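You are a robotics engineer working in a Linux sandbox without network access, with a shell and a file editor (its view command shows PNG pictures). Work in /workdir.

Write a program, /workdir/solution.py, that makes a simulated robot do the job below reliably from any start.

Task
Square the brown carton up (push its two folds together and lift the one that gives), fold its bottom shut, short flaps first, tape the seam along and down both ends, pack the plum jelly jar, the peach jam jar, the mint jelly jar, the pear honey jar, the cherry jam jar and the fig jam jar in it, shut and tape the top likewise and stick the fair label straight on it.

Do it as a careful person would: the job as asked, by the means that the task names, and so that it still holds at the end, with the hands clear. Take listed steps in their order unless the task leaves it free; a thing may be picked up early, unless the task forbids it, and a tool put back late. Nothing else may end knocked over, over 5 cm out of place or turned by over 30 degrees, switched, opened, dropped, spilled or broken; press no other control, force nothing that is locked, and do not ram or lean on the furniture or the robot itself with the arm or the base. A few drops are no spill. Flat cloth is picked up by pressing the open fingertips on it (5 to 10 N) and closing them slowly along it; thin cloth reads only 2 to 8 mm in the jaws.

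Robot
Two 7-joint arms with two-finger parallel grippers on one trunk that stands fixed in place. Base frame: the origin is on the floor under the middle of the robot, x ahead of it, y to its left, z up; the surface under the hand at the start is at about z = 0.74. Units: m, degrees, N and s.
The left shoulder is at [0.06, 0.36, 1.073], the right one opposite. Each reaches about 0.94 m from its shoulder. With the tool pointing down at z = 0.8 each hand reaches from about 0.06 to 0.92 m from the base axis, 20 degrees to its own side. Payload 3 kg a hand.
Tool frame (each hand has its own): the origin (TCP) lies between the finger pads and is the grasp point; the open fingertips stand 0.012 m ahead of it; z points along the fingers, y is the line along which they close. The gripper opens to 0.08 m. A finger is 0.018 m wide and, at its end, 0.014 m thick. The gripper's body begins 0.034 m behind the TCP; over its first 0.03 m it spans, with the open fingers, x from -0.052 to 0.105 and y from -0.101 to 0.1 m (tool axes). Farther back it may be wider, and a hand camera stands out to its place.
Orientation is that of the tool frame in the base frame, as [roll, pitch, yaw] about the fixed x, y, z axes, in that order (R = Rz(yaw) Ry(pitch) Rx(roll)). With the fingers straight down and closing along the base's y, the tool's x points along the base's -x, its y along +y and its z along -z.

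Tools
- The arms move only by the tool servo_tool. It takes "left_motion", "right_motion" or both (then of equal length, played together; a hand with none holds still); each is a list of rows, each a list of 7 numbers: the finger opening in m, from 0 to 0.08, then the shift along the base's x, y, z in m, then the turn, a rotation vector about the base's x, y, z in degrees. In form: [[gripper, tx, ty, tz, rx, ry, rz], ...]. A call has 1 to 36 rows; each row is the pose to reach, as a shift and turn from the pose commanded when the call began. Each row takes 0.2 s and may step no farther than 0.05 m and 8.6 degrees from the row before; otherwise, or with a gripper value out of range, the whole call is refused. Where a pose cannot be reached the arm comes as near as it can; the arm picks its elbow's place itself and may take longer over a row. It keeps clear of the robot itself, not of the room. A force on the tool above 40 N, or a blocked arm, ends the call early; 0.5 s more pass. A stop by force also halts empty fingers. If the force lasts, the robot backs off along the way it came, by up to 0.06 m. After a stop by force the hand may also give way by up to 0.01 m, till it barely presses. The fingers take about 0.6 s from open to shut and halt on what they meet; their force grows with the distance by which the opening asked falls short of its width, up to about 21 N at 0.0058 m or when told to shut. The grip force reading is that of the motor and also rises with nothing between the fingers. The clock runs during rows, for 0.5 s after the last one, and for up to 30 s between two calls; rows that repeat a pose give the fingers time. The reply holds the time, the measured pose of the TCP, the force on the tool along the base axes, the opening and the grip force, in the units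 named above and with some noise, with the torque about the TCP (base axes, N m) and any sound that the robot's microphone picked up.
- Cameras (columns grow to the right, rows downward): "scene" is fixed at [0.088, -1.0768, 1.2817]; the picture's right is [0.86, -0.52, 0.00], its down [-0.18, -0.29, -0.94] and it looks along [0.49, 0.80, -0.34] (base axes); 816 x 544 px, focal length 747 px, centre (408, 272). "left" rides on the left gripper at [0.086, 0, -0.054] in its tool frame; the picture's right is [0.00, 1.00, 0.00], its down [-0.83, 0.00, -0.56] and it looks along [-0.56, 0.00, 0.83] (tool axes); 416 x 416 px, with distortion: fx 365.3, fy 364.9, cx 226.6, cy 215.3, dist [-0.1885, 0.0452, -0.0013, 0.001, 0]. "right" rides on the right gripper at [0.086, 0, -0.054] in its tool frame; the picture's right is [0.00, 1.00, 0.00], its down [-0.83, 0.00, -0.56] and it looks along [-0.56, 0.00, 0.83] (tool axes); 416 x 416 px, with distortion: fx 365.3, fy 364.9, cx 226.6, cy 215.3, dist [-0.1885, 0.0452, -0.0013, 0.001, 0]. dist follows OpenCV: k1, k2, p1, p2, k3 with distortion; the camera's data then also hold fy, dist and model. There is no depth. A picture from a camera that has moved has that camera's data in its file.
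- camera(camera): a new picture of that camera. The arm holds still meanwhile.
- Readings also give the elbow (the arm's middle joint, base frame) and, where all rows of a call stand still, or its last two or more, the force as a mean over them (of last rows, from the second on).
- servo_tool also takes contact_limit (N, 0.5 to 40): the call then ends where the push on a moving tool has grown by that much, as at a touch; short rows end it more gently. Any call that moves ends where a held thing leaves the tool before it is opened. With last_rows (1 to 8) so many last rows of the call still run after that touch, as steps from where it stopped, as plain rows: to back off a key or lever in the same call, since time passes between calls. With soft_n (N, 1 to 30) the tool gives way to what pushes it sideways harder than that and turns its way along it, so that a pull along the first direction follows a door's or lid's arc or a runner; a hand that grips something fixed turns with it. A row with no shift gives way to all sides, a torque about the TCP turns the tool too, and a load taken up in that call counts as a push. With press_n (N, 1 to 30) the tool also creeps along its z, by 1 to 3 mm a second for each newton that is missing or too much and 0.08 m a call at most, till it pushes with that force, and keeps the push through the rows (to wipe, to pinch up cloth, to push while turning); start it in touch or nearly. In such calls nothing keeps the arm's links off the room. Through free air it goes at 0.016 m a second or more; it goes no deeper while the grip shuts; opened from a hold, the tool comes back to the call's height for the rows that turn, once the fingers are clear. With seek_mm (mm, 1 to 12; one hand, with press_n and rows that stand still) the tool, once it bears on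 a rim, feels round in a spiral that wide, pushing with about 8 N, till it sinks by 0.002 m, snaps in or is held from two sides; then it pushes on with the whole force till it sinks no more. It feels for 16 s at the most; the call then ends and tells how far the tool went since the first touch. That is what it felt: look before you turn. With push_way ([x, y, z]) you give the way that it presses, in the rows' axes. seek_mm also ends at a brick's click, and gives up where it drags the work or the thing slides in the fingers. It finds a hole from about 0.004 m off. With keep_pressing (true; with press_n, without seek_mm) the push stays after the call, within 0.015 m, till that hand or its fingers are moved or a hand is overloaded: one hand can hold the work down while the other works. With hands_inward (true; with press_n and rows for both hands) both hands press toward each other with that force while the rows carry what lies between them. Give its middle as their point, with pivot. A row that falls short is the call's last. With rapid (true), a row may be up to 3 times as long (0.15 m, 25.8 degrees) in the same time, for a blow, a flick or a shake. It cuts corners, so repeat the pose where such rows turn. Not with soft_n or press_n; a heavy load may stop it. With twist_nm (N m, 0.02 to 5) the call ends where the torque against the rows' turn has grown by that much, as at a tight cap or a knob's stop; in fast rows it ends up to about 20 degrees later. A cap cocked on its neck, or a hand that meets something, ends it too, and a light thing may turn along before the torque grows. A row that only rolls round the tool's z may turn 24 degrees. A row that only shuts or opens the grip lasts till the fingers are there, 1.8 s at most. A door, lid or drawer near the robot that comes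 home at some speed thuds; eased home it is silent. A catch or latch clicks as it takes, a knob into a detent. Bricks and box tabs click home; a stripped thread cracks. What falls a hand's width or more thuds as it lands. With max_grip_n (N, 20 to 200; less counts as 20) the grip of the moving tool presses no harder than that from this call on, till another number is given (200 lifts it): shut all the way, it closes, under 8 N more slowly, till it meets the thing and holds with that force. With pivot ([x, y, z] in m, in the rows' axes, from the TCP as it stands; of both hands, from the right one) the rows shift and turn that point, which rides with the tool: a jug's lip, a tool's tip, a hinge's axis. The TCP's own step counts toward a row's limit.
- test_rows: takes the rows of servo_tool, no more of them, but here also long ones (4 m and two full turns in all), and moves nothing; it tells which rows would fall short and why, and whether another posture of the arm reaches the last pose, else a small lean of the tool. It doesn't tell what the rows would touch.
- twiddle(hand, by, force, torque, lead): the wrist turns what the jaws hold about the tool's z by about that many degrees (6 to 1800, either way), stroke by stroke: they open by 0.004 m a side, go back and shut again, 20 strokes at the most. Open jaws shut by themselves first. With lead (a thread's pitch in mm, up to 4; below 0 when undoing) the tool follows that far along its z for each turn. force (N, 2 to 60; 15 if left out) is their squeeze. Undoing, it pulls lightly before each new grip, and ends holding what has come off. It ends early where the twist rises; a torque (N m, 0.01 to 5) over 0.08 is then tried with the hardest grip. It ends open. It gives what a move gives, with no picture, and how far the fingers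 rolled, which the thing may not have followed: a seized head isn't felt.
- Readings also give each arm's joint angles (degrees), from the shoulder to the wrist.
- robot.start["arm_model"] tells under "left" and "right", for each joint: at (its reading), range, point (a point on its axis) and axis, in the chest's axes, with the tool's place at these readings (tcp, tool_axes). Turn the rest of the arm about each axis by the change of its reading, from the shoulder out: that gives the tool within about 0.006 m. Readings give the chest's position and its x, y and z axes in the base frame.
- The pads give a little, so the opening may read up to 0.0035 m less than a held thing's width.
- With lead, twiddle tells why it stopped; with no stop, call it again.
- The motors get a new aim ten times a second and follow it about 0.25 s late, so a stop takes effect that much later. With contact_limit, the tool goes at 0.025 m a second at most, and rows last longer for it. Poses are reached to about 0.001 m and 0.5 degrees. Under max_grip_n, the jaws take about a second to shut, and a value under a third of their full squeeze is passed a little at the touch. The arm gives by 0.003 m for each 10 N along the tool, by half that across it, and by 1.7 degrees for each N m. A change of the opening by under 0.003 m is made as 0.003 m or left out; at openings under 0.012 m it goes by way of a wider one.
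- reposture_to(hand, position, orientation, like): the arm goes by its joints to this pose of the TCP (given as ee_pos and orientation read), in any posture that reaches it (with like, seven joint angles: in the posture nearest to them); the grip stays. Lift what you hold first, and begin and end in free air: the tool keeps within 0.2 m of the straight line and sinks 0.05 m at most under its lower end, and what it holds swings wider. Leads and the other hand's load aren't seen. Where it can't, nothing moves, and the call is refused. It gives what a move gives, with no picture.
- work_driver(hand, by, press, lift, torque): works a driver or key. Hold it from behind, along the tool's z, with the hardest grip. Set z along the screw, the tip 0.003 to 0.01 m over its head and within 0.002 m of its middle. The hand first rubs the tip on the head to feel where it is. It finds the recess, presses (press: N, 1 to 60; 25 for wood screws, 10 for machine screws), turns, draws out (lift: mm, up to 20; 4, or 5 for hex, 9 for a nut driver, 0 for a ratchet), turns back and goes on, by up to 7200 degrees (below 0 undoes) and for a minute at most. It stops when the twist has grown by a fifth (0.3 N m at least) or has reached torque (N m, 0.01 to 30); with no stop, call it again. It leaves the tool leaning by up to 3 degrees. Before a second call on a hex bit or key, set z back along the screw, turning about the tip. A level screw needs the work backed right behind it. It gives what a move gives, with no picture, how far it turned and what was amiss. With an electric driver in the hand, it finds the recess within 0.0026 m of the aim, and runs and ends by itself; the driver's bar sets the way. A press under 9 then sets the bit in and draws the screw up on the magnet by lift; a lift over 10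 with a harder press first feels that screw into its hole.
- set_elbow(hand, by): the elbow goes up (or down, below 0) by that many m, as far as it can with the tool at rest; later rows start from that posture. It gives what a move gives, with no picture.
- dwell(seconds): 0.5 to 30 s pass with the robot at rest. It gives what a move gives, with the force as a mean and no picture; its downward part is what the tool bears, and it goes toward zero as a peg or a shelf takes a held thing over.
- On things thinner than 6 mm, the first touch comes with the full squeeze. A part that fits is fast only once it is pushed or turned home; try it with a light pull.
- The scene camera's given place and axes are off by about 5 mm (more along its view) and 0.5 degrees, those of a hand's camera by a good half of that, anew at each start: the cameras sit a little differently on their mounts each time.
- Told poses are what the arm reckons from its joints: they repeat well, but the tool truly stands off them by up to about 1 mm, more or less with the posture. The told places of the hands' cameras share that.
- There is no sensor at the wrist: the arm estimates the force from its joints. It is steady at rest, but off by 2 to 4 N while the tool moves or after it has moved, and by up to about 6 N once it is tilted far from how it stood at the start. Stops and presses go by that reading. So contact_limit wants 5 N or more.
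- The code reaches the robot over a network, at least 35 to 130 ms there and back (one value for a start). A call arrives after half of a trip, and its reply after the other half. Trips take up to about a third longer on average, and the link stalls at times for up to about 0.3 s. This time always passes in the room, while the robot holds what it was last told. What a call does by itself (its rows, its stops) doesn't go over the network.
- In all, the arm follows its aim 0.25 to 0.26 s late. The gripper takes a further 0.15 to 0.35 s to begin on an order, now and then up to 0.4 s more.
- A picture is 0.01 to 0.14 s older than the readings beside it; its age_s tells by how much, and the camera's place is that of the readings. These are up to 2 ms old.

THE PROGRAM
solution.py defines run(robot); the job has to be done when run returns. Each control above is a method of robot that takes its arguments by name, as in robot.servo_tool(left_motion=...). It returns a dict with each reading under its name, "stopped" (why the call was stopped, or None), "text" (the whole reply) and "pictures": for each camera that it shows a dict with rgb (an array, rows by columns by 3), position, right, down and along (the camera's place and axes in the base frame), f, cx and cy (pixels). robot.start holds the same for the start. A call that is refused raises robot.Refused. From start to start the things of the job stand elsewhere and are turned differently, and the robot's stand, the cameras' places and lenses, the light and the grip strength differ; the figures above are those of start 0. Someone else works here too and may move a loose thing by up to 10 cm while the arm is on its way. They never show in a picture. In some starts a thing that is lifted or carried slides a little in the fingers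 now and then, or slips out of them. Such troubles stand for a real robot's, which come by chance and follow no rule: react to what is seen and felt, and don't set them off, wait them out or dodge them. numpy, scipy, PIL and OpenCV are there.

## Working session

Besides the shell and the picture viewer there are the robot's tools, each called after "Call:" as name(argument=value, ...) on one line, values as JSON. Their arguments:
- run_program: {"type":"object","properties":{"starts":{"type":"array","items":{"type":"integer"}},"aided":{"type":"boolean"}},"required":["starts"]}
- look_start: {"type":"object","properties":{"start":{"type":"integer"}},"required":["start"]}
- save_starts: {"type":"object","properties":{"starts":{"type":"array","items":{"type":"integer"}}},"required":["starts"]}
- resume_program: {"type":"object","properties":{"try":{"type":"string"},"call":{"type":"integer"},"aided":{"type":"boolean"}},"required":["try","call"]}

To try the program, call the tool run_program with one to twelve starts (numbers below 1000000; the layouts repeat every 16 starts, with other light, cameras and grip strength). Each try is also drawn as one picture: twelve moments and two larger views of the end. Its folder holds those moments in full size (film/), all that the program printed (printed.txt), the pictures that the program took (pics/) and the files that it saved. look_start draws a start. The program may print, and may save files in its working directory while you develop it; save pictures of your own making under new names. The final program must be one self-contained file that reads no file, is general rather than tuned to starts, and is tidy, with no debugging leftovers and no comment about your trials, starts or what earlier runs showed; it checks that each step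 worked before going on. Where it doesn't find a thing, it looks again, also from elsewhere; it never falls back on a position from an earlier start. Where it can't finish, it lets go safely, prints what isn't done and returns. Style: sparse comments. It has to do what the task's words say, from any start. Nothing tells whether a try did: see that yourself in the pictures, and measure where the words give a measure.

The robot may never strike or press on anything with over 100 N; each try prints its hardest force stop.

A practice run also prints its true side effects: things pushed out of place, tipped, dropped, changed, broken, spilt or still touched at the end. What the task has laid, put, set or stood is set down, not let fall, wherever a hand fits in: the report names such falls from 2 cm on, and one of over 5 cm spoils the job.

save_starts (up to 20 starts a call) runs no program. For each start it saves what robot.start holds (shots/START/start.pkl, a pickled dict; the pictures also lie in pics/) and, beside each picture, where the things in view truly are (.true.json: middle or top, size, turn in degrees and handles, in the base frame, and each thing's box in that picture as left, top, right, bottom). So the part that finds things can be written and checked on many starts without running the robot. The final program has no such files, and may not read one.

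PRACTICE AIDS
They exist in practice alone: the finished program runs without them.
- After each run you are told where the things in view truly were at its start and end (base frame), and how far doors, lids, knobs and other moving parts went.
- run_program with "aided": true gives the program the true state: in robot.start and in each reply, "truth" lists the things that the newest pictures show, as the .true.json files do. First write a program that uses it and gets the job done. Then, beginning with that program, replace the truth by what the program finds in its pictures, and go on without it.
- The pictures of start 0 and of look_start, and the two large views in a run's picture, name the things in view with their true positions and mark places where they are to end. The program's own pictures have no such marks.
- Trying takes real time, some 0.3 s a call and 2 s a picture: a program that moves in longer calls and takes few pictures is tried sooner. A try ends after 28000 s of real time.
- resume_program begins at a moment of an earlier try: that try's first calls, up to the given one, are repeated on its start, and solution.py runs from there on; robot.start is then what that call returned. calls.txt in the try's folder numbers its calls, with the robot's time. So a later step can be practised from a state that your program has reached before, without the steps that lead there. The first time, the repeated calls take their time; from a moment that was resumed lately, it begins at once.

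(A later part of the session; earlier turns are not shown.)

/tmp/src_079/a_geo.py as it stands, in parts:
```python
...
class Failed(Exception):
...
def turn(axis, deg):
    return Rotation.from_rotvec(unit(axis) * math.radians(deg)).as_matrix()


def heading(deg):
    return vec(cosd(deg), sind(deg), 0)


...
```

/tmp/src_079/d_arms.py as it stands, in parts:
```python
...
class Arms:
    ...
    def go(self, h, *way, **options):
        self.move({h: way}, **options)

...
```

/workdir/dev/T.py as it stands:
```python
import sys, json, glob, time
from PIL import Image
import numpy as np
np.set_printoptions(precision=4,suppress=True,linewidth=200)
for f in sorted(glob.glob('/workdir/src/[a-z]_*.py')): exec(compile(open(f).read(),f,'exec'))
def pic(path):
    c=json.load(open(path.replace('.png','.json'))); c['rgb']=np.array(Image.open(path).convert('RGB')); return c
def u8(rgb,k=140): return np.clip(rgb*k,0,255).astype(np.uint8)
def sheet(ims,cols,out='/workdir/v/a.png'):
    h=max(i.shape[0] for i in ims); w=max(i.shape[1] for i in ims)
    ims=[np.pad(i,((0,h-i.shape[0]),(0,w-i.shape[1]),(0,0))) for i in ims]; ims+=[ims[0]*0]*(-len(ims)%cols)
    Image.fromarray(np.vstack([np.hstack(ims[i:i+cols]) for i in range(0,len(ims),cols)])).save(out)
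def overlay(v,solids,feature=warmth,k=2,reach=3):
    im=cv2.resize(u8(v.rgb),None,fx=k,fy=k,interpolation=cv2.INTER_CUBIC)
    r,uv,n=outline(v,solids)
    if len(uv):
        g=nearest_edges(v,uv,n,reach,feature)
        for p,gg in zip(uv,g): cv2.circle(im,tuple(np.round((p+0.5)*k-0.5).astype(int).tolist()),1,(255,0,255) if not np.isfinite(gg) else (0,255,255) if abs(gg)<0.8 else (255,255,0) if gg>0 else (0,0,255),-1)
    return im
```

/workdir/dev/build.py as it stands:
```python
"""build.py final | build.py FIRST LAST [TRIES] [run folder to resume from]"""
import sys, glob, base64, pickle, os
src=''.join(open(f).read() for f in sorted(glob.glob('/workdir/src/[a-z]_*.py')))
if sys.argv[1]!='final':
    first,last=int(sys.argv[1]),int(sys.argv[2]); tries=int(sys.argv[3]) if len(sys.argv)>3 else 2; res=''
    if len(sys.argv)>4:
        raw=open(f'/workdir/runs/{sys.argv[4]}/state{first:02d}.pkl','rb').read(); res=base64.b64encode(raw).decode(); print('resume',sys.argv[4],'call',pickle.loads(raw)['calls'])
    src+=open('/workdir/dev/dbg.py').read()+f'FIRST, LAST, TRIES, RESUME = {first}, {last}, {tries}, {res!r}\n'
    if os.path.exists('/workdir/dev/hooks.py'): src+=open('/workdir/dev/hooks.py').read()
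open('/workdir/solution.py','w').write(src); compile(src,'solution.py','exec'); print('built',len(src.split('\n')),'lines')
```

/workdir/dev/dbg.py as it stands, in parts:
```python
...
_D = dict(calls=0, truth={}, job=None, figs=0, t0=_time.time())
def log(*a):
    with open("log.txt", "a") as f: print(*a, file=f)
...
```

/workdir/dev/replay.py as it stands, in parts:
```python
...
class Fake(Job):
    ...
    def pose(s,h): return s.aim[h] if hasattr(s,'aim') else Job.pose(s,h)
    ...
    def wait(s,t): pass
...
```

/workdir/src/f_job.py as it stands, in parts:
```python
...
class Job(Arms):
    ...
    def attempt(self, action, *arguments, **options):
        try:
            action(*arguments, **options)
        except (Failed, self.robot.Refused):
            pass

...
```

View /workdir/v/a.png

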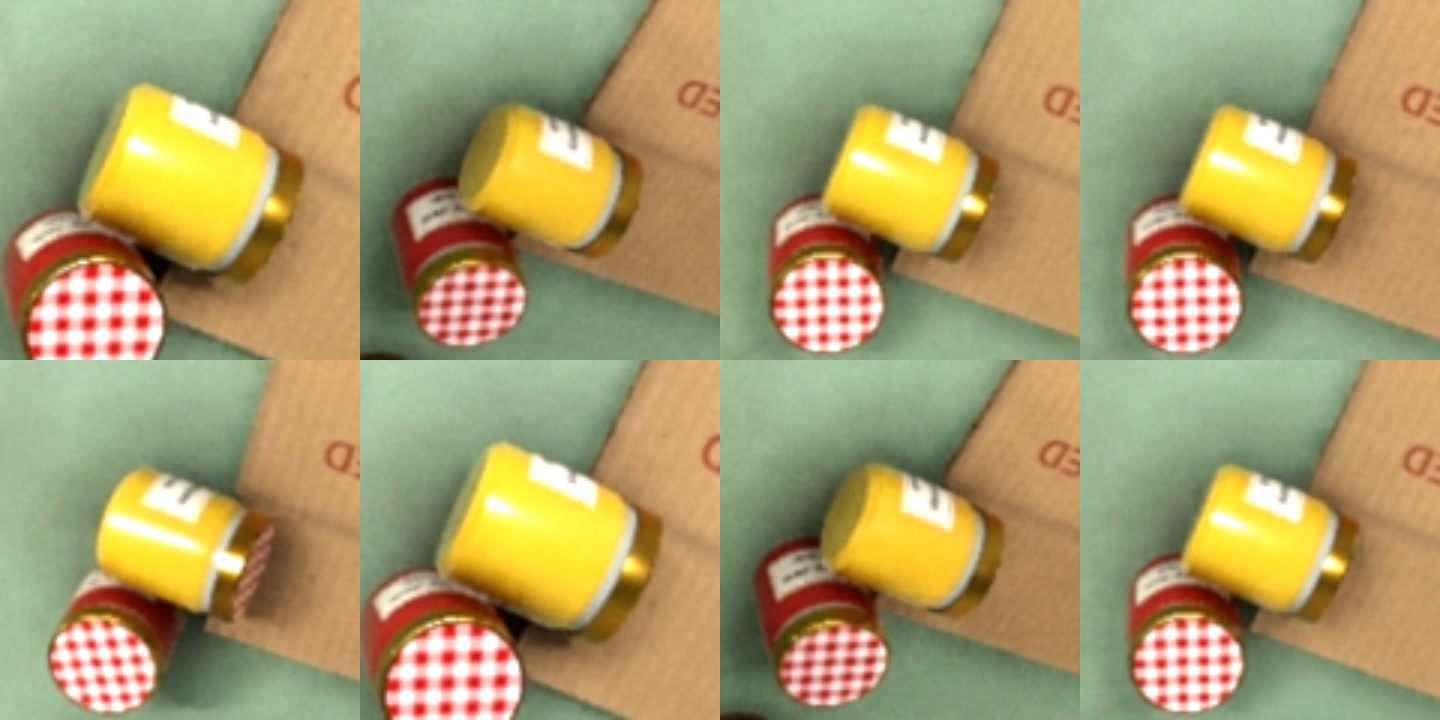

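```bash
cd /workdir; cat > dev/hooks_drop.py <<'E'

STEPS = ((STEPS[0][0], STEPS[0][1], 30),) + STEPS[1:]
_put = Job.put_down; _S = dict(drops=0, rng=None, cool=False, streak=0)
def put_down(self, h, pose, height, opening, slow=0.033):
    if _S['rng'] is None: _S['rng'] = np.random.default_rng(int(self.robot.start['pictures']['left']['f'] * 1000))
    rng = _S['rng']
    if _sys._getframe(1).f_code.co_name == 'park':
        if _S['drops'] < 3 and rng.random() < 0.55:
            _S['drops'] += 1; _S['streak'] = 0
            f = rng.choice([0, rng.uniform(0.1, 0.9), rng.uniform(0.1, 0.9), 1]); p = self.aim[h][0] + f * (pose[0] + height * Z - self.aim[h][0])
            if p[0] < 0.66: p[0] = 0.66
            self.go(h, (p,))
            self.attempt(self.go, h, (p, turn(heading(rng.uniform(0, 360)), 36) @ self.aim[h][1]))
            log('@@@ DROP', h, f, self.aim[h][0])
            self.attempt(self.go, h, (None, None, 0.08)); self.held.pop(h); self.wait(3)
            raise Failed('dropped')
    return _put(self, h, pose, height, opening, slow)
Job.put_down = put_down
_sj = Job.stand_jar
def stand_jar(self, views, near):
    log('@@@ LYING', [(n[:4], t['centre'], t['yaw'], t['tilt']) for n, t in _D['truth'].items() if n.endswith('jar') and (t['tilt'] > 10 or t['centre'][2] > 0.785)])
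    _S['streak'] += 1
    if _S['streak'] > 5: log('@@@ GIVEN UP'); raise SystemExit
    _sj(self, views, near); log('@@@ STOOD')
Job.stand_jar = stand_jar
_fg = Job.fallen_grip
def fallen_grip(self, *a):
    r = _fg(self, *a); log('@@@ GRIP', a[1], round(a[2]), np.round(r, 3)); return r
Job.fallen_grip = fallen_grip
_run = run
def run(robot):
    try: _run(robot)
    except SystemExit: pass
E
cp dev/hooks_drop.py dev/hooks.py; python dev/build.py 0 0 30; rm dev/hooks.py
```

```text
built 1663 lines
```

Call:
run_program(starts=[184,179,176,177,178,180,181,183], aided=true)

```text
start 184: the program ran to its end; ended at 910 s after 736 calls; force stops 0; side effects: none; picture: runs/090_start184/film.png
truly, at the start (base frame, m): brown carton middle [0.712, -0.067, 0.742], turned -79.0 degrees; plum jelly jar middle [0.632, 0.163, 0.772], turned -55.0 degrees; brown carton inside top [0.673, -0.075, 0.816], turned -79.0 degrees; peach jam jar middle [0.744, 0.148, 0.772], turned -56.0 degrees; mint jelly jar middle [0.852, 0.136, 0.772], turned -85.0 degrees; pear honey jar middle [0.655, -0.356, 0.772], turned -138.0 degrees; cherry jam jar middle [0.755, -0.353, 0.772], turned -88.0 degrees; fig jam jar middle [0.898, -0.348, 0.772], turned -107.0 degrees; fair label middle [0.762, 0.269, 0.815], turned -70.0 degrees; label feeder middle [0.793, 0.28, 0.777], turned -70.0 degrees; brown carton back bottom flap middle [0.658, -0.225, 0.751], turned to 0.0 degrees (shut 90.0, open 0.0); brown carton right bottom flap middle [0.668, -0.256, 0.744], turned to -0.0 degrees (shut 90.0, open 0.0); brown carton front bottom flap middle [0.631, -0.083, 0.742], turned to 0.0 degrees (shut 90.0, open 0.0); brown carton left bottom flap middle [0.628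, -0.05, 0.748], turned to 0.0 degrees (shut 90.0, open 0.0); brown carton back wall middle [0.739, -0.209, 0.751], turned to 178.0 degrees (shut 90.0, open 0.0); brown carton right wall middle [0.745, -0.242, 0.744], turned to 2.0 degrees (shut 90.0, open 0.0)
truly, at the end (base frame, m): brown carton middle [0.712, -0.067, 0.742], turned -79.0 degrees; plum jelly jar middle [0.763, 0.521, 0.772], turned 22.0 degrees; brown carton inside top [0.673, -0.075, 0.816], turned -79.0 degrees; peach jam jar middle [0.683, 0.52, 0.772], turned -24.0 degrees; mint jelly jar middle [0.691, 0.283, 0.772], turned 168.0 degrees; pear honey jar middle [0.655, -0.356, 0.772], turned -138.0 degrees; cherry jam jar middle [0.755, -0.353, 0.772], turned -88.0 degrees; fig jam jar middle [0.898, -0.348, 0.772], turned -107.0 degrees; fair label middle [0.762, 0.269, 0.815], turned -70.0 degrees; label feeder middle [0.793, 0.28, 0.777], turned -70.0 degrees; red tape gun middle [0.749, -0.523, 0.769], turned -16.0 degrees; brown carton right bottom flap middle [0.668, -0.256, 0.744], turned to -0.0 degrees (shut 90.0, open 0.0); brown carton back bottom flap middle [0.658, -0.225, 0.751], turned to 0.0 degrees (shut 90.0, open 0.0); brown carton right wall middle [0.745, -0.242, 0.744], turned to 2.0 degrees (shut 90.0, open 0.0)
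truly, parts that move: brown carton back bottom flap turns from 90 (shut) to 0 (open) degrees: 0 at the start, 0 to 0 on the way, 0 at the end; brown carton right bottom flap turns from 90 (shut) to 0 (open) degrees: -0 at the start, -0 to -0 on the way, -0 at the end; brown carton front bottom flap turns from 90 (shut) to 0 (open) degrees: 0 at the start, 0 to 0 on the way, 0 at the end; brown carton left bottom flap turns from 90 (shut) to 0 (open) degrees: 0 at the start, 0 to 0 on the way, 0 at the end; brown carton back wall turns from 90 (shut) to 0 (open) degrees: 178 at the start, 178 to 178 on the way, 178 at the end; brown carton right wall turns from 90 (shut) to 0 (open) degrees: 2 at the start, 2 to 2 on the way, 2 at the end; brown carton left wall turns from 90 (shut) to 0 (open) degrees: 2 at the start, 2 to 2 on the way, 2 at the end; brown carton left top flap turns from 90 (shut) to 0 (open) degrees: 0 at the start, 0 to 0 on the way, 0 at the end
trouble 0: dropped
trouble 0: a jar had fallen over
trouble 0: dropped
trouble 0: a jar had fallen over
trouble 0: dropped
trouble 0: the label isn't in sight
trouble 0: the label isn't in sight
trouble 0: the label isn't in sight
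trouble 0: the label isn't in sight
trouble 0: the label isn't in sight
trouble 0: the label isn't in sight
trouble 0: the label isn't in sight
trouble 0: the label isn't in sight
trouble 0: the label isn't in sight
trouble 0: the label isn't in sight
trouble 0: the label isn't in sight
trouble 0: the label isn't in sight
trouble 0: the label isn't in sight
trouble 0: the label isn't in sight
trouble 0: the label isn't in sight
trouble 0: the label isn't in sight
trouble 0: the label isn't in sight
trouble 0: the label isn't in sight
trouble 0: the label isn't in sight
trouble 0: the label isn't in sight
trouble 0: the label isn't in sight
trouble 0: the label isn't in sight
trouble 0: the label isn't in sight
trouble 0: the label isn't in sight
trouble 0: the label isn't in sight

start 179: the program ran to its end; ended at 554 s after 408 calls; force stops 3, the hardest at 40 N; side effects: none; picture: runs/090_start179/film.png
truly, at the start (base frame, m): brown carton middle [0.739, -0.021, 0.742], turned -103.0 degrees; plum jelly jar middle [0.649, 0.18, 0.772], turned -40.0 degrees; brown carton inside top [0.701, -0.012, 0.816], turned -103.0 degrees; peach jam jar middle [0.764, 0.143, 0.772], turned -53.0 degrees; mint jelly jar middle [0.873, 0.166, 0.772], turned -63.0 degrees; pear honey jar middle [0.631, -0.362, 0.772], turned -118.0 degrees; cherry jam jar middle [0.754, -0.315, 0.772], turned -97.0 degrees; fig jam jar middle [0.876, -0.304, 0.772], turned -99.0 degrees; fair label middle [0.773, 0.3, 0.815], turned -62.0 degrees; label feeder middle [0.802, 0.315, 0.777], turned -62.0 degrees; brown carton left bottom flap middle [0.67, 0.028, 0.748], turned to 0.0 degrees (shut 90.0, open 0.0); brown carton right bottom flap middle [0.622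, -0.176, 0.744], turned to -0.0 degrees (shut 90.0, open 0.0); brown carton back bottom flap middle [0.626, -0.143, 0.751], turned to 0.0 degrees (shut 90.0, open 0.0); brown carton left wall middle [0.747, 0.01, 0.748], turned to 2.0 degrees (shut 90.0, open 0.0); brown carton front bottom flap middle [0.659, -0.002, 0.742], turned to 0.0 degrees (shut 90.0, open 0.0); brown carton right wall middle [0.699, -0.194, 0.744], turned to 2.0 degrees (shut 90.0, open 0.0)
truly, at the end (base frame, m): plum jelly jar middle [0.757, 0.52, 0.772], turned -29.0 degrees; brown carton inside top [0.701, -0.012, 0.816], turned -103.0 degrees; peach jam jar middle [0.677, 0.519, 0.772], turned -36.0 degrees; mint jelly jar middle [0.598, 0.519, 0.772], turned 149.0 degrees; pear honey jar middle [0.747, -0.72, 0.772], turned -118.0 degrees; cherry jam jar middle [0.672, -0.72, 0.772], turned -101.0 degrees; fig jam jar middle [0.595, -0.72, 0.772], turned -103.0 degrees; fair label middle [0.773, 0.3, 0.815], turned -62.0 degrees; label feeder middle [0.802, 0.315, 0.777], turned -62.0 degrees; red tape gun middle [0.82, -0.504, 0.769], turned -9.0 degrees
truly, parts that move: brown carton left bottom flap turns from 90 (shut) to 0 (open) degrees: 0 at the start, 0 to 0 on the way, 0 at the end; brown carton right bottom flap turns from 90 (shut) to 0 (open) degrees: -0 at the start, -0 to -0 on the way, -0 at the end; brown carton back bottom flap turns from 90 (shut) to 0 (open) degrees: 0 at the start, 0 to 0 on the way, 0 at the end; brown carton left wall turns from 90 (shut) to 0 (open) degrees: 2 at the start, 2 to 2 on the way, 2 at the end; brown carton front bottom flap turns from 90 (shut) to 0 (open) degrees: 0 at the start, 0 to 0 on the way, 0 at the end; brown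 carton right wall turns from 90 (shut) to 0 (open) degrees: 2 at the start, 2 to 2 on the way, 2 at the end; brown carton back wall turns from 90 (shut) to 0 (open) degrees: 178 at the start, 178 to 178 on the way, 178 at the end; brown carton back top flap turns from 90 (shut) to 0 (open) degrees: 0 at the start, 0 to 0 on the way, 0 at the end
trouble 0: dropped
trouble 0: stopped in row 3 (left hand): the held thing left the tool; the commanded pose is now the measured o
trouble 0: dropped
trouble 0: stopped in row 6 (left hand): the force on the tool passed its limit at 40 N (the readings are from 
trouble 0: something is in the way
trouble 0: stopped in row 6 (left hand): the force on the tool passed its limit at 40 N (the readings are from 
trouble 0: stopped in row 14 (left hand): the force on the tool passed its limit at 40 N (the readings are from
trouble 0: a jar had fallen over
trouble 0: dropped

start 176: the program ran to its end; ended at 221 s after 161 calls; force stops 0; side effects: none; picture: runs/090_start176/film.png
truly, at the start (base frame, m): brown carton middle [0.719, 0.002, 0.742], turned -93.0 degrees; plum jelly jar middle [0.672, 0.185, 0.772], turned -42.0 degrees; brown carton inside top [0.679, 0.004, 0.816], turned -93.0 degrees; peach jam jar middle [0.768, 0.168, 0.772], turned -33.0 degrees; mint jelly jar middle [0.875, 0.124, 0.772], turned -79.0 degrees; pear honey jar middle [0.666, -0.368, 0.772], turned -82.0 degrees; cherry jam jar middle [0.765, -0.307, 0.772], turned -82.0 degrees; fig jam jar middle [0.758, -0.384, 0.772], turned -98.0 degrees; fair label middle [0.89, 0.277, 0.815], turned -66.0 degrees; brown carton right bottom flap middle [0.632, -0.171, 0.744], turned to -0.0 degrees (shut 90.0, open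 0.0); brown carton back bottom flap middle [0.63, -0.139, 0.751], turned to 0.0 degrees (shut 90.0, open 0.0); brown carton right wall middle [0.711, -0.175, 0.744], turned to 2.0 degrees (shut 90.0, open 0.0); brown carton back wall middle [0.712, -0.142, 0.751], turned to 178.0 degrees (shut 90.0, open 0.0); brown carton right top flap middle [0.789, -0.179, 0.744], turned to -0.0 degrees (shut 90.0, open 0.0); brown carton back top flap middle [0.795, -0.146, 0.751], turned to 0.0 degrees (shut 90.0, open 0.0); red tape gun middle [0.729, -0.516, 0.769], turned -7.0 degrees
truly, at the end (base frame, m): plum jelly jar middle [0.755, 0.52, 0.772], turned -17.0 degrees; brown carton inside top [0.679, 0.004, 0.816], turned -93.0 degrees; peach jam jar middle [0.675, 0.52, 0.772], turned -18.0 degrees; mint jelly jar middle [0.595, 0.52, 0.772], turned -73.0 degrees; pear honey jar middle [0.751, -0.721, 0.772], turned -81.0 degrees; cherry jam jar middle [0.601, -0.721, 0.772], turned -87.0 degrees; fig jam jar middle [0.676, -0.721, 0.772], turned -126.0 degrees; fair label middle [0.89, 0.277, 0.815], turned -66.0 degrees; red tape gun middle [0.729, -0.516, 0.769], turned -7.0 degrees; label feeder middle [0.92, 0.29, 0.777], turned -66.0 degrees
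truly, parts that move: brown carton right bottom flap turns from 90 (shut) to 0 (open) degrees: -0 at the start, -0 to -0 on the way, -0 at the end; brown carton back bottom flap turns from 90 (shut) to 0 (open) degrees: 0 at the start, 0 to 0 on the way, 0 at the end; brown carton right wall turns from 90 (shut) to 0 (open) degrees: 2 at the start, 2 to 2 on the way, 2 at the end; brown carton back wall turns from 90 (shut) to 0 (open) degrees: 178 at the start, 178 to 178 on the way, 178 at the end; brown carton right top flap turns from 90 (shut) to 0 (open) degrees: -0 at the start, -0 to -0 on the way, -0 at the end; brown carton back top flap turns from 90 (shut) to 0 (open) degrees: 0 at the start, 0 to 0 on the way, 0 at the end; brown carton left bottom flap turns from 90 (shut) to 0 (open) degrees: 0 at the start, 0 to 0 on the way, 0 at the end; brown carton left wall turns from 90 (shut) to 0 (open) degrees: 2 at the start, 2 to 2 on the way, 2 at the end
trouble 0: dropped
trouble 0: dropped
trouble 0: dropped

start 177: the program ran to its end; ended at 256 s after 183 calls; force stops 0; side effects: none; picture: runs/090_start177/film.png
truly, at the start (base frame, m): brown carton middle [0.713, -0.048, 0.742], turned -100.0 degrees; plum jelly jar middle [0.63, 0.162, 0.772], turned -56.0 degrees; brown carton inside top [0.674, -0.041, 0.816], turned -100.0 degrees; peach jam jar middle [0.731, 0.165, 0.772], turned -32.0 degrees; mint jelly jar middle [0.911, 0.106, 0.772], turned -48.0 degrees; pear honey jar middle [0.666, -0.329, 0.772], turned -147.0 degrees; cherry jam jar middle [0.75, -0.342, 0.772], turned -90.0 degrees; fig jam jar middle [0.853, -0.341, 0.772], turned -105.0 degrees; fair label middle [0.645, 0.315, 0.815], turned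 -107.0 degrees; label feeder middle [0.677, 0.305, 0.777], turned -107.0 degrees; brown carton right bottom flap middle [0.605, -0.209, 0.744], turned to -0.0 degrees (shut 90.0, open 0.0); brown carton back bottom flap middle [0.606, -0.176, 0.751], turned to 0.0 degrees (shut 90.0, open 0.0); brown carton right wall middle [0.682, -0.223, 0.744], turned to 2.0 degrees (shut 90.0, open 0.0); brown carton back wall middle [0.688, -0.19, 0.751], turned to 178.0 degrees (shut 90.0, open 0.0); brown carton left bottom flap middle [0.641, -0.002, 0.748], turned to 0.0 degrees (shut 90.0, open 0.0); brown carton back top flap middle [0.769, -0.205, 0.751], turned to 0.0 degrees (shut 90.0, open 0.0)
truly, at the end (base frame, m): brown carton middle [0.713, -0.048, 0.742], turned -100.0 degrees; brown carton inside top [0.674, -0.041, 0.816], turned -100.0 degrees; mint jelly jar middle [0.595, 0.52, 0.772], turned 44.0 degrees; pear honey jar middle [0.742, -0.72, 0.772], turned -149.0 degrees; cherry jam jar middle [0.667, -0.72, 0.772], turned -92.0 degrees; fig jam jar middle [0.591, -0.72, 0.772], turned -106.0 degrees; fair label middle [0.645, 0.315, 0.815], turned -107.0 degrees; label feeder middle [0.677, 0.305, 0.777], turned -107.0 degrees; red tape gun middle [0.831, -0.5, 0.769], turned -15.0 degrees
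truly, parts that move: brown carton right bottom flap turns from 90 (shut) to 0 (open) degrees: -0 at the start, -0 to -0 on the way, -0 at the end; brown carton back bottom flap turns from 90 (shut) to 0 (open) degrees: 0 at the start, 0 to 0 on the way, 0 at the end; brown carton right wall turns from 90 (shut) to 0 (open) degrees: 2 at the start, 2 to 2 on the way, 2 at the end; brown carton back wall turns from 90 (shut) to 0 (open) degrees: 178 at the start, 178 to 178 on the way, 178 at the end; brown carton left bottom flap turns from 90 (shut) to 0 (open) degrees: 0 at the start, 0 to 0 on the way, 0 at the end; brown carton back top flap turns from 90 (shut) to 0 (open) degrees: 0 at the start, 0 to 0 on the way, 0 at the end; brown carton left wall turns from 90 (shut) to 0 (open) degrees: 2 at the start, 2 to 2 on the way, 2 at the end; brown carton front bottom flap turns from 90 (shut) to 0 (open) degrees: 0 at the start, 0 to 0 on the way, 0 at the end
trouble 0: a jar isn't where it was
trouble 0: dropped
trouble 0: dropped
trouble 0: dropped

start 178: the program ran to its end; ended at 506 s after 359 calls; force stops 0; side effects: none; picture: runs/090_start178/film.png
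truly, at the start (base frame, m): brown carton middle [0.685, -0.031, 0.742], turned -81.0 degrees; plum jelly jar middle [0.648, 0.153, 0.772], turned -34.0 degrees; brown carton inside top [0.646, -0.037, 0.816], turned -81.0 degrees; peach jam jar middle [0.764, 0.15, 0.772], turned -50.0 degrees; mint jelly jar middle [0.853, 0.153, 0.772], turned -96.0 degrees; pear honey jar middle [0.644, -0.349, 0.772], turned -134.0 degrees; cherry jam jar middle [0.747, -0.308, 0.772], turned -104.0 degrees; fig jam jar middle [0.859, -0.342, 0.772], turned -105.0 degrees; fair label middle [0.7, 0.273, 0.815], turned -69.0 degrees; label feeder middle [0.731, 0.285, 0.777], turned -69.0 degrees; brown carton right bottom flap middle [0.635, -0.218, 0.744], turned to -0.0 degrees (shut 90.0, open 0.0); brown carton back bottom flap middle [0.626, -0.187, 0.751], turned to 0.0 degrees (shut 90.0, open 0.0); brown carton back wall middle [0.708, -0.174, 0.751], turned to 178.0 degrees (shut 90.0, open 0.0); red tape gun middle [0.815, -0.485, 0.769], turned 4.0 degrees; brown carton back top flap middle [0.79, -0.161, 0.751], turned to 0.0 degrees (shut 90.0, open 0.0); brown carton left wall middle [0.68, 0.001, 0.748], turned to 2.0 degrees (shut 90.0, open 0.0)
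truly, at the end (base frame, m): brown carton middle [0.685, -0.031, 0.742], turned -81.0 degrees; plum jelly jar middle [0.762, 0.52, 0.772], turned -86.0 degrees; brown carton inside top [0.646, -0.037, 0.816], turned -81.0 degrees; peach jam jar middle [0.682, 0.52, 0.772], turned -8.0 degrees; mint jelly jar middle [0.6, 0.52, 0.772], turned 84.0 degrees; pear honey jar middle [0.746, -0.721, 0.772], turned -134.0 degrees; cherry jam jar middle [0.672, -0.72, 0.772], turned -108.0 degrees; fig jam jar middle [0.597, -0.721, 0.772], turned -106.0 degrees; fair label middle [0.7, 0.273, 0.815], turned -69.0 degrees; label feeder middle [0.731, 0.285, 0.777], turned -69.0 degrees; red tape gun middle [0.815, -0.485, 0.769], turned 4.0 degrees
truly, parts that move: brown carton right bottom flap turns from 90 (shut) to 0 (open) degrees: -0 at the start, -0 to -0 on the way, -0 at the end; brown carton back bottom flap turns from 90 (shut) to 0 (open) degrees: 0 at the start, 0 to 0 on the way, 0 at the end; brown carton back wall turns from 90 (shut) to 0 (open) degrees: 178 at the start, 178 to 178 on the way, 178 at the end; brown carton back top flap turns from 90 (shut) to 0 (open) degrees: 0 at the start, 0 to 0 on the way, 0 at the end; brown carton left wall turns from 90 (shut) to 0 (open) degrees: 2 at the start, 2 to 2 on the way, 2 at the end; brown carton front bottom flap turns from 90 (shut) to 0 (open) degrees: 0 at the start, 0 to 0 on the way, 0 at the end; brown carton left bottom flap turns from 90 (shut) to 0 (open) degrees: 0 at the start, 0 to 0 on the way, 0 at the end; brown carton left top flap turns from 90 (shut) to 0 (open) degrees: 0 at the start, 0 to 0 on the way, 0 at the end
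trouble 0: dropped
trouble 0: a jar had fallen over
trouble 0: dropped
trouble 0: something is in the way
trouble 0: a jar had fallen over
trouble 0: dropped

start 180: the program ran to its end; ended at 362 s after 267 calls; force stops 0; side effects: none; picture: runs/090_start180/film.png
truly, at the start (base frame, m): brown carton middle [0.756, -0.047, 0.742], turned -83.0 degrees; plum jelly jar middle [0.643, 0.131, 0.772], turned -72.0 degrees; brown carton inside top [0.717, -0.052, 0.816], turned -83.0 degrees; peach jam jar middle [0.735, 0.136, 0.772], turned -49.0 degrees; mint jelly jar middle [0.846, 0.132, 0.772], turned -64.0 degrees; pear honey jar middle [0.632, -0.333, 0.772], turned -85.0 degrees; cherry jam jar middle [0.734, -0.338, 0.772], turned -129.0 degrees; fig jam jar middle [0.84, -0.372, 0.772], turned -98.0 degrees; fair label middle [0.774, 0.278, 0.815], turned -71.0 degrees; brown carton right bottom flap middle [0.7, -0.233, 0.744], turned to -0.0 degrees (shut 90.0, open 0.0); brown carton back bottom flap middle [0.692, -0.201, 0.751], turned to 0.0 degrees (shut 90.0, open 0.0); brown carton back wall middle [0.774, -0.191, 0.751], turned to 178.0 degrees (shut 90.0, open 0.0); red tape gun middle [0.758, -0.495, 0.769], turned 0.0 degrees; brown carton front bottom flap middle [0.674, -0.058, 0.742], turned to 0.0 degrees (shut 90.0, open 0.0); brown carton left bottom flap middle [0.674, -0.025, 0.748], turned to 0.0 degrees (shut 90.0, open 0.0); brown carton back top flap middle [0.856, -0.181, 0.751], turned to 0.0 degrees (shut 90.0, open 0.0)
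truly, at the end (base frame, m): brown carton middle [0.756, -0.047, 0.742], turned -83.0 degrees; plum jelly jar middle [0.76, 0.521, 0.772], turned -29.0 degrees; brown carton inside top [0.717, -0.052, 0.816], turned -83.0 degrees; mint jelly jar middle [0.6, 0.521, 0.772], turned 168.0 degrees; pear honey jar middle [0.743, -0.72, 0.772], turned -87.0 degrees; cherry jam jar middle [0.669, -0.719, 0.772], turned -131.0 degrees; fig jam jar middle [0.592, -0.72, 0.772], turned -98.0 degrees; fair label middle [0.774, 0.278, 0.815], turned -71.0 degrees; red tape gun middle [0.758, -0.495, 0.769], turned 0.0 degrees; label feeder middle [0.805, 0.289, 0.777], turned -71.0 degrees
truly, parts that move: brown carton right bottom flap turns from 90 (shut) to 0 (open) degrees: -0 at the start, -0 to -0 on the way, -0 at the end; brown carton back bottom flap turns from 90 (shut) to 0 (open) degrees: 0 at the start, 0 to 0 on the way, 0 at the end; brown carton back wall turns from 90 (shut) to 0 (open) degrees: 178 at the start, 178 to 178 on the way, 178 at the end; brown carton front bottom flap turns from 90 (shut) to 0 (open) degrees: 0 at the start, 0 to 0 on the way, 0 at the end; brown carton left bottom flap turns from 90 (shut) to 0 (open) degrees: 0 at the start, 0 to 0 on the way, 0 at the end; brown carton back top flap turns from 90 (shut) to 0 (open) degrees: 0 at the start, 0 to 0 on the way, 0 at the end; brown carton left wall turns from 90 (shut) to 0 (open) degrees: 2 at the start, 2 to 2 on the way, 2 at the end; brown carton left top flap turns from 90 (shut) to 0 (open) degrees: 0 at the start, 0 to 0 on the way, 0 at the end
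trouble 0: dropped
trouble 0: dropped
trouble 0: a jar had fallen over
trouble 0: stopped in row 3 (left hand): the held thing left the tool; the commanded pose is now the measured o
trouble 0: dropped

start 181: the program ran to its end; ended at 309 s after 221 calls; force stops 0; side effects: none; picture: runs/090_start181/film.png
truly, at the start (base frame, m): brown carton middle [0.68, -0.084, 0.742], turned -64.0 degrees; plum jelly jar middle [0.613, 0.165, 0.772], turned -62.0 degrees; brown carton inside top [0.645, -0.101, 0.816], turned -64.0 degrees; peach jam jar middle [0.698, 0.151, 0.772], turned -18.0 degrees; mint jelly jar middle [0.903, 0.121, 0.772], turned -97.0 degrees; pear honey jar middle [0.609, -0.306, 0.772], turned -130.0 degrees; cherry jam jar middle [0.739, -0.365, 0.772], turned -91.0 degrees; fig jam jar middle [0.857, -0.365, 0.772], turned -139.0 degrees; fair label middle [0.878, 0.289, 0.815], turned -111.0 degrees; brown carton back bottom flap middle [0.669, -0.25, 0.751], turned to 0.0 degrees (shut 90.0, open 0.0); brown carton front bottom flap middle [0.606, -0.119, 0.742], turned to 0.0 degrees (shut 90.0, open 0.0); brown carton left bottom flap middle [0.595, -0.088, 0.748], turned to 0.0 degrees (shut 90.0, open 0.0); brown carton right bottom flap middle [0.686, -0.278, 0.744], turned to -0.0 degrees (shut 90.0, open 0.0); label feeder middle [0.909, 0.277, 0.777], turned -111.0 degrees; brown carton left top flap middle [0.737, -0.02, 0.748], turned to 0.0 degrees (shut 90.0, open 0.0); brown carton back wall middle [0.743, -0.214, 0.751], turned to 178.0 degrees (shut 90.0, open 0.0)
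truly, at the end (base frame, m): mint jelly jar middle [0.599, 0.519, 0.772], turned -82.0 degrees; pear honey jar middle [0.746, -0.721, 0.772], turned -135.0 degrees; cherry jam jar middle [0.671, -0.721, 0.772], turned -90.0 degrees; fig jam jar middle [0.597, -0.721, 0.772], turned -139.0 degrees; fair label middle [0.878, 0.289, 0.815], turned -111.0 degrees; red tape gun middle [0.835, -0.493, 0.769], turned -2.0 degrees; label feeder middle [0.909, 0.277, 0.777], turned -111.0 degrees
truly, parts that move: brown carton back bottom flap turns from 90 (shut) to 0 (open) degrees: 0 at the start, 0 to 0 on the way, 0 at the end; brown carton front bottom flap turns from 90 (shut) to 0 (open) degrees: 0 at the start, 0 to 0 on the way, 0 at the end; brown carton left bottom flap turns from 90 (shut) to 0 (open) degrees: 0 at the start, 0 to 0 on the way, 0 at the end; brown carton right bottom flap turns from 90 (shut) to 0 (open) degrees: -0 at the start, -0 to -0 on the way, -0 at the end; brown carton left top flap turns from 90 (shut) to 0 (open) degrees: 0 at the start, 0 to 0 on the way, 0 at the end; brown carton back wall turns from 90 (shut) to 0 (open) degrees: 178 at the start, 178 to 178 on the way, 178 at the end; brown carton left wall turns from 90 (shut) to 0 (open) degrees: 2 at the start, 2 to 2 on the way, 2 at the end; brown carton front top flap turns from 90 (shut) to 0 (open) degrees: 0 at the start, 0 to 0 on the way, 0 at the end
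trouble 0: dropped
trouble 0: a jar had fallen over
trouble 0: dropped
trouble 0: dropped

start 183: the program ran to its end; ended at 295 s after 221 calls; force stops 0; side effects: none; picture: runs/090_start183/film.png
truly, at the start (base frame, m): brown carton middle [0.726, -0.035, 0.742], turned -90.0 degrees; plum jelly jar middle [0.649, 0.132, 0.772], turned -65.0 degrees; brown carton inside top [0.686, -0.035, 0.816], turned -90.0 degrees; peach jam jar middle [0.741, 0.133, 0.772], turned -45.0 degrees; mint jelly jar middle [0.841, 0.149, 0.772], turned -67.0 degrees; pear honey jar middle [0.606, -0.353, 0.772], turned -117.0 degrees; cherry jam jar middle [0.748, -0.326, 0.772], turned -94.0 degrees; fig jam jar middle [0.886, -0.322, 0.772], turned -131.0 degrees; fair label middle [0.809, 0.292, 0.815], turned -66.0 degrees; brown carton back bottom flap middle [0.643, -0.18, 0.751], turned to 0.0 degrees (shut 90.0, open 0.0); brown carton right bottom flap middle [0.647, -0.213, 0.744], turned to -0.0 degrees (shut 90.0, open 0.0); brown carton back wall middle [0.726, -0.18, 0.751], turned to 178.0 degrees (shut 90.0, open 0.0); brown carton right wall middle [0.725, -0.213, 0.744], turned to 2.0 degrees (shut 90.0, open 0.0); label feeder middle [0.839, 0.305, 0.777], turned -66.0 degrees; brown carton front bottom flap middle [0.643, -0.035, 0.742], turned to 0.0 degrees (shut 90.0, open 0.0); brown carton left bottom flap middle [0.647, -0.002, 0.748], turned to 0.0 degrees (shut 90.0, open 0.0)
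truly, at the end (base frame, m): plum jelly jar middle [0.756, 0.519, 0.772], turned -29.0 degrees; brown carton inside top [0.686, -0.035, 0.816], turned -90.0 degrees; peach jam jar middle [0.675, 0.519, 0.772], turned -26.0 degrees; mint jelly jar middle [0.596, 0.52, 0.772], turned -173.0 degrees; pear honey jar middle [0.745, -0.72, 0.772], turned -118.0 degrees; cherry jam jar middle [0.67, -0.72, 0.772], turned -97.0 degrees; fig jam jar middle [0.593, -0.72, 0.772], turned -134.0 degrees; fair label middle [0.809, 0.292, 0.815], turned -66.0 degrees; label feeder middle [0.839, 0.305, 0.777], turned -66.0 degrees; red tape gun middle [0.84, -0.506, 0.769], turned 17.0 degrees
truly, parts that move: brown carton back bottom flap turns from 90 (shut) to 0 (open) degrees: 0 at the start, 0 to 0 on the way, 0 at the end; brown carton right bottom flap turns from 90 (shut) to 0 (open) degrees: -0 at the start, -0 to -0 on the way, -0 at the end; brown carton back wall turns from 90 (shut) to 0 (open) degrees: 178 at the start, 178 to 178 on the way, 178 at the end; brown carton right wall turns from 90 (shut) to 0 (open) degrees: 2 at the start, 2 to 2 on the way, 2 at the end; brown carton front bottom flap turns from 90 (shut) to 0 (open) degrees: 0 at the start, 0 to 0 on the way, 0 at the end; brown carton left bottom flap turns from 90 (shut) to 0 (open) degrees: 0 at the start, 0 to 0 on the way, 0 at the end; brown carton back top flap turns from 90 (shut) to 0 (open) degrees: 0 at the start, 0 to 0 on the way, 0 at the end; brown carton left wall turns from 90 (shut) to 0 (open) degrees: 2 at the start, 2 to 2 on the way, 2 at the end
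trouble 0: dropped
trouble 0: dropped
trouble 0: a jar had fallen over
trouble 0: dropped
```

```bash
cd /workdir; for s in 184 179 176 177 178 180 181 183; do echo == $s; grep -E "@@@|TROUBLE" runs/090_start$s/log.txt | grep -v "dropped\|had fallen" | cut -c1-130 | sed 's/!!! TROUBLE in making room round the carton/!!/' | uniq | head -24; done
```

```text
== 184
@@@ DROP left 0.0 [0.66   0.1638 0.898 ]
@@@ LYING [('plum', [0.608, 0.242, 0.766], 55.0, 90)]
@@@ GRIP [0.6058 0.2389 0.775 ] 149 [238.915   0.      0.065]
@@@ STOOD
@@@ DROP left 0.2830288823716737 [0.7789 0.2455 0.8981]
@@@ LYING [('mint', [0.802, 0.179, 0.766], -159.0, 90)]
@@@ GRIP [0.8005 0.1795 0.775 ] 290 [109.848   0.      0.051]
@@@ GRIP [0.6249 0.1888 0.775 ] 270 [180.04    0.      0.065]
@@@ STOOD
@@@ DROP left 0.39290993666826224 [0.66   0.3195 0.8982]
!!: the label isn't in sight
== 179
@@@ DROP left 0.0 [0.66   0.1802 0.898 ]
!!: stopped in row 3 (left hand): the held thing left the tool; the commanded pose is now
@@@ DROP left 0.2830288823716737 [0.8015 0.2694 0.8981]
@@@ LYING [('mint', [0.822, 0.2, 0.766], -158.0, 90)]
@@@ GRIP [0.8259 0.2011 0.775 ] 289 [199.412   6.025   0.065]
!!: stopped in row 6 (left hand): the force on the tool passed its limit at 40 N (the rea
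@@@ LYING [('mint', [0.822, 0.2, 0.766], -158.0, 90)]
@@@ GRIP [0.8257 0.2011 0.775 ] 290 [20.223 -6.013  0.065]
!!: something is in the way
@@@ LYING [('mint', [0.822, 0.2, 0.766], -158.0, 90)]
@@@ GRIP [0.8259 0.2012 0.775 ] 289 [199.426   6.032   0.065]
!!: stopped in row 6 (left hand): the force on the tool passed its limit at 40 N (the rea
@@@ LYING [('mint', [0.822, 0.2, 0.766], -158.0, 90)]
@@@ GRIP [0.8258 0.2011 0.775 ] 290 [19.837 -6.021  0.065]
!!: stopped in row 14 (left hand): the force on the tool passed its limit at 40 N (the re
@@@ LYING [('mint', [0.822, 0.2, 0.766], -158.0, 90)]
@@@ GRIP [0.8259 0.2012 0.775 ] 290 [289.532  -9.935   0.051]
@@@ STOOD
@@@ DROP left 0.39290993666826224 [0.66   0.3197 0.8982]
== 176
@@@ DROP left 0.0 [0.677 0.184 0.898]
@@@ DROP left 0.2830288823716737 [0.8008 0.2355 0.8981]
@@@ DROP left 0.39290993666826224 [0.7334 0.3201 0.8982]
== 177
!!: a jar isn't where it was
@@@ DROP left 0.0 [0.6601 0.1417 0.898 ]
@@@ DROP left 0.2830288823716737 [0.8193 0.2212 0.8981]
@@@ DROP left 0.39290993666826224 [0.7536 0.3224 0.8982]
== 178
@@@ DROP left 0.0 [0.66   0.1533 0.898 ]
@@@ LYING [('plum', [0.611, 0.117, 0.766], -47.0, 90)]
@@@ GRIP [0.6129 0.1151 0.775 ] 221 [220.845   0.      0.051]
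@@@ STOOD
@@@ DROP left 0.2830288823716737 [0.7818 0.2574 0.8981]
@@@ LYING [('mint', [0.802, 0.195, 0.766], -158.0, 90)]
@@@ GRIP [0.8024 0.1961 0.775 ] 290 [110.059   0.      0.051]
!!: something is in the way
@@@ LYING [('mint', [0.805, 0.196, 0.766], -159.0, 90)]
@@@ GRIP [0.8063 0.1977 0.775 ] 290 [110.312   0.      0.051]
@@@ GRIP [0.6283 0.4917 0.775 ] 270 [179.89    0.      0.065]
@@@ STOOD
@@@ DROP left 0.39290993666826224 [0.66   0.5006 0.8982]
== 180
@@@ DROP left 0.0 [0.66   0.1279 0.898 ]
@@@ DROP left 0.2830288823716737 [0.7772 0.2395 0.8981]
@@@ LYING [('mint', [0.79, 0.174, 0.766], 11.0, 90)]
@@@ GRIP [0.7888 0.1719 0.775 ] 290 [109.924   0.      0.051]
@@@ GRIP [0.6292 0.1583 0.775 ] 261 [170.72    0.      0.065]
@@@ STOOD
!!: stopped in row 3 (left hand): the held thing left the tool; the commanded pose is now
@@@ DROP left 0.39290993666826224 [0.66   0.3021 0.8982]
== 181
@@@ DROP left 0.0 [0.66  0.165 0.898]
@@@ LYING [('plum', [0.595, 0.238, 0.766], -128.0, 90)]
@@@ GRIP [0.5947 0.2369 0.775 ] 140 [139.735   0.      0.051]
@@@ STOOD
@@@ DROP left 0.2830288823716737 [0.8211 0.2338 0.8981]
@@@ DROP left 0.39290993666826224 [0.7455 0.3173 0.8982]
== 183
@@@ DROP left 0.0 [0.66   0.1311 0.898 ]
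@@@ DROP left 0.2830288823716737 [0.7769 0.2532 0.8981]
@@@ LYING [('mint', [0.78, 0.183, 0.766], -19.0, 90)]
@@@ GRIP [0.7818 0.1818 0.775 ] 250 [250.01    0.      0.051]
@@@ STOOD
@@@ DROP left 0.39290993666826224 [0.66   0.3186 0.8982]
```

```bash
cd /workdir; for f in runs/0[6-9]*/log.txt; do grep -B2 -H "TEXT.*held thing left" $f | grep -E "^runs.*#[0-9]+ " | tail -n 20 | awk -v f=$f '{print $3}' | tail -n 20 | awk 'NR%2==0' ; done | sed 's/:[0-9]*//g' | sort | uniq -c | sort -rn; grep -B1 -h "TEXT.*held thing left" runs/0[6-9]*/log.txt | grep "^#" | awk '{print $3}' | sed 's/:[0-9]*//g' | sort | uniq -c | sort -rn; grep -B1 -H "TEXT.*held thing left" runs/0[6-9]*/log.txt | grep "put_down" | cut -c1-150; grep -c "" runs/0[6-9]*/log.txt | wc -l; grep -h "stopped" runs/072_start118/printed.txt | cut -c1-150; grep -n "left the" runs/072_start118/calls.txt | cut -c1-200
```

```text
      8 pack
      5 park<park_jars
      3 park_jars
      2 take_gun<lay_tape
      2 lay_tape<tape
      7 pack
      5 park<park_jars
      3 park_jars
      3 lay_tape<tape
      1 take_gun<lay_tape
      1 put_down<park_jars
runs/063_start22/log.txt-#37 49s put_down:766<park_jars:869 | l [0.858,0.128,0.899] F[1,-1,1] o0.0058 m41/4  C[0.735,-0.015,0.742] -110.0/0 fbf:0 ftf:
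107
Trouble in packing the jars: stopped in row 5 (left hand): the held thing left the tool; the commanded pose is now the measured one
```

```bash
cd /workdir; python - <<'E'
exec(open('/workdir/dev/T.py').read())
import os
d='runs/090_start184/pics/'
fs=sorted(f for f in os.listdir(d) if f.endswith('left.png'))[-6:]
sheet([np.array(Image.open(d+f).convert('RGB')) for f in fs],3)
E
```

```text
(no output)
```

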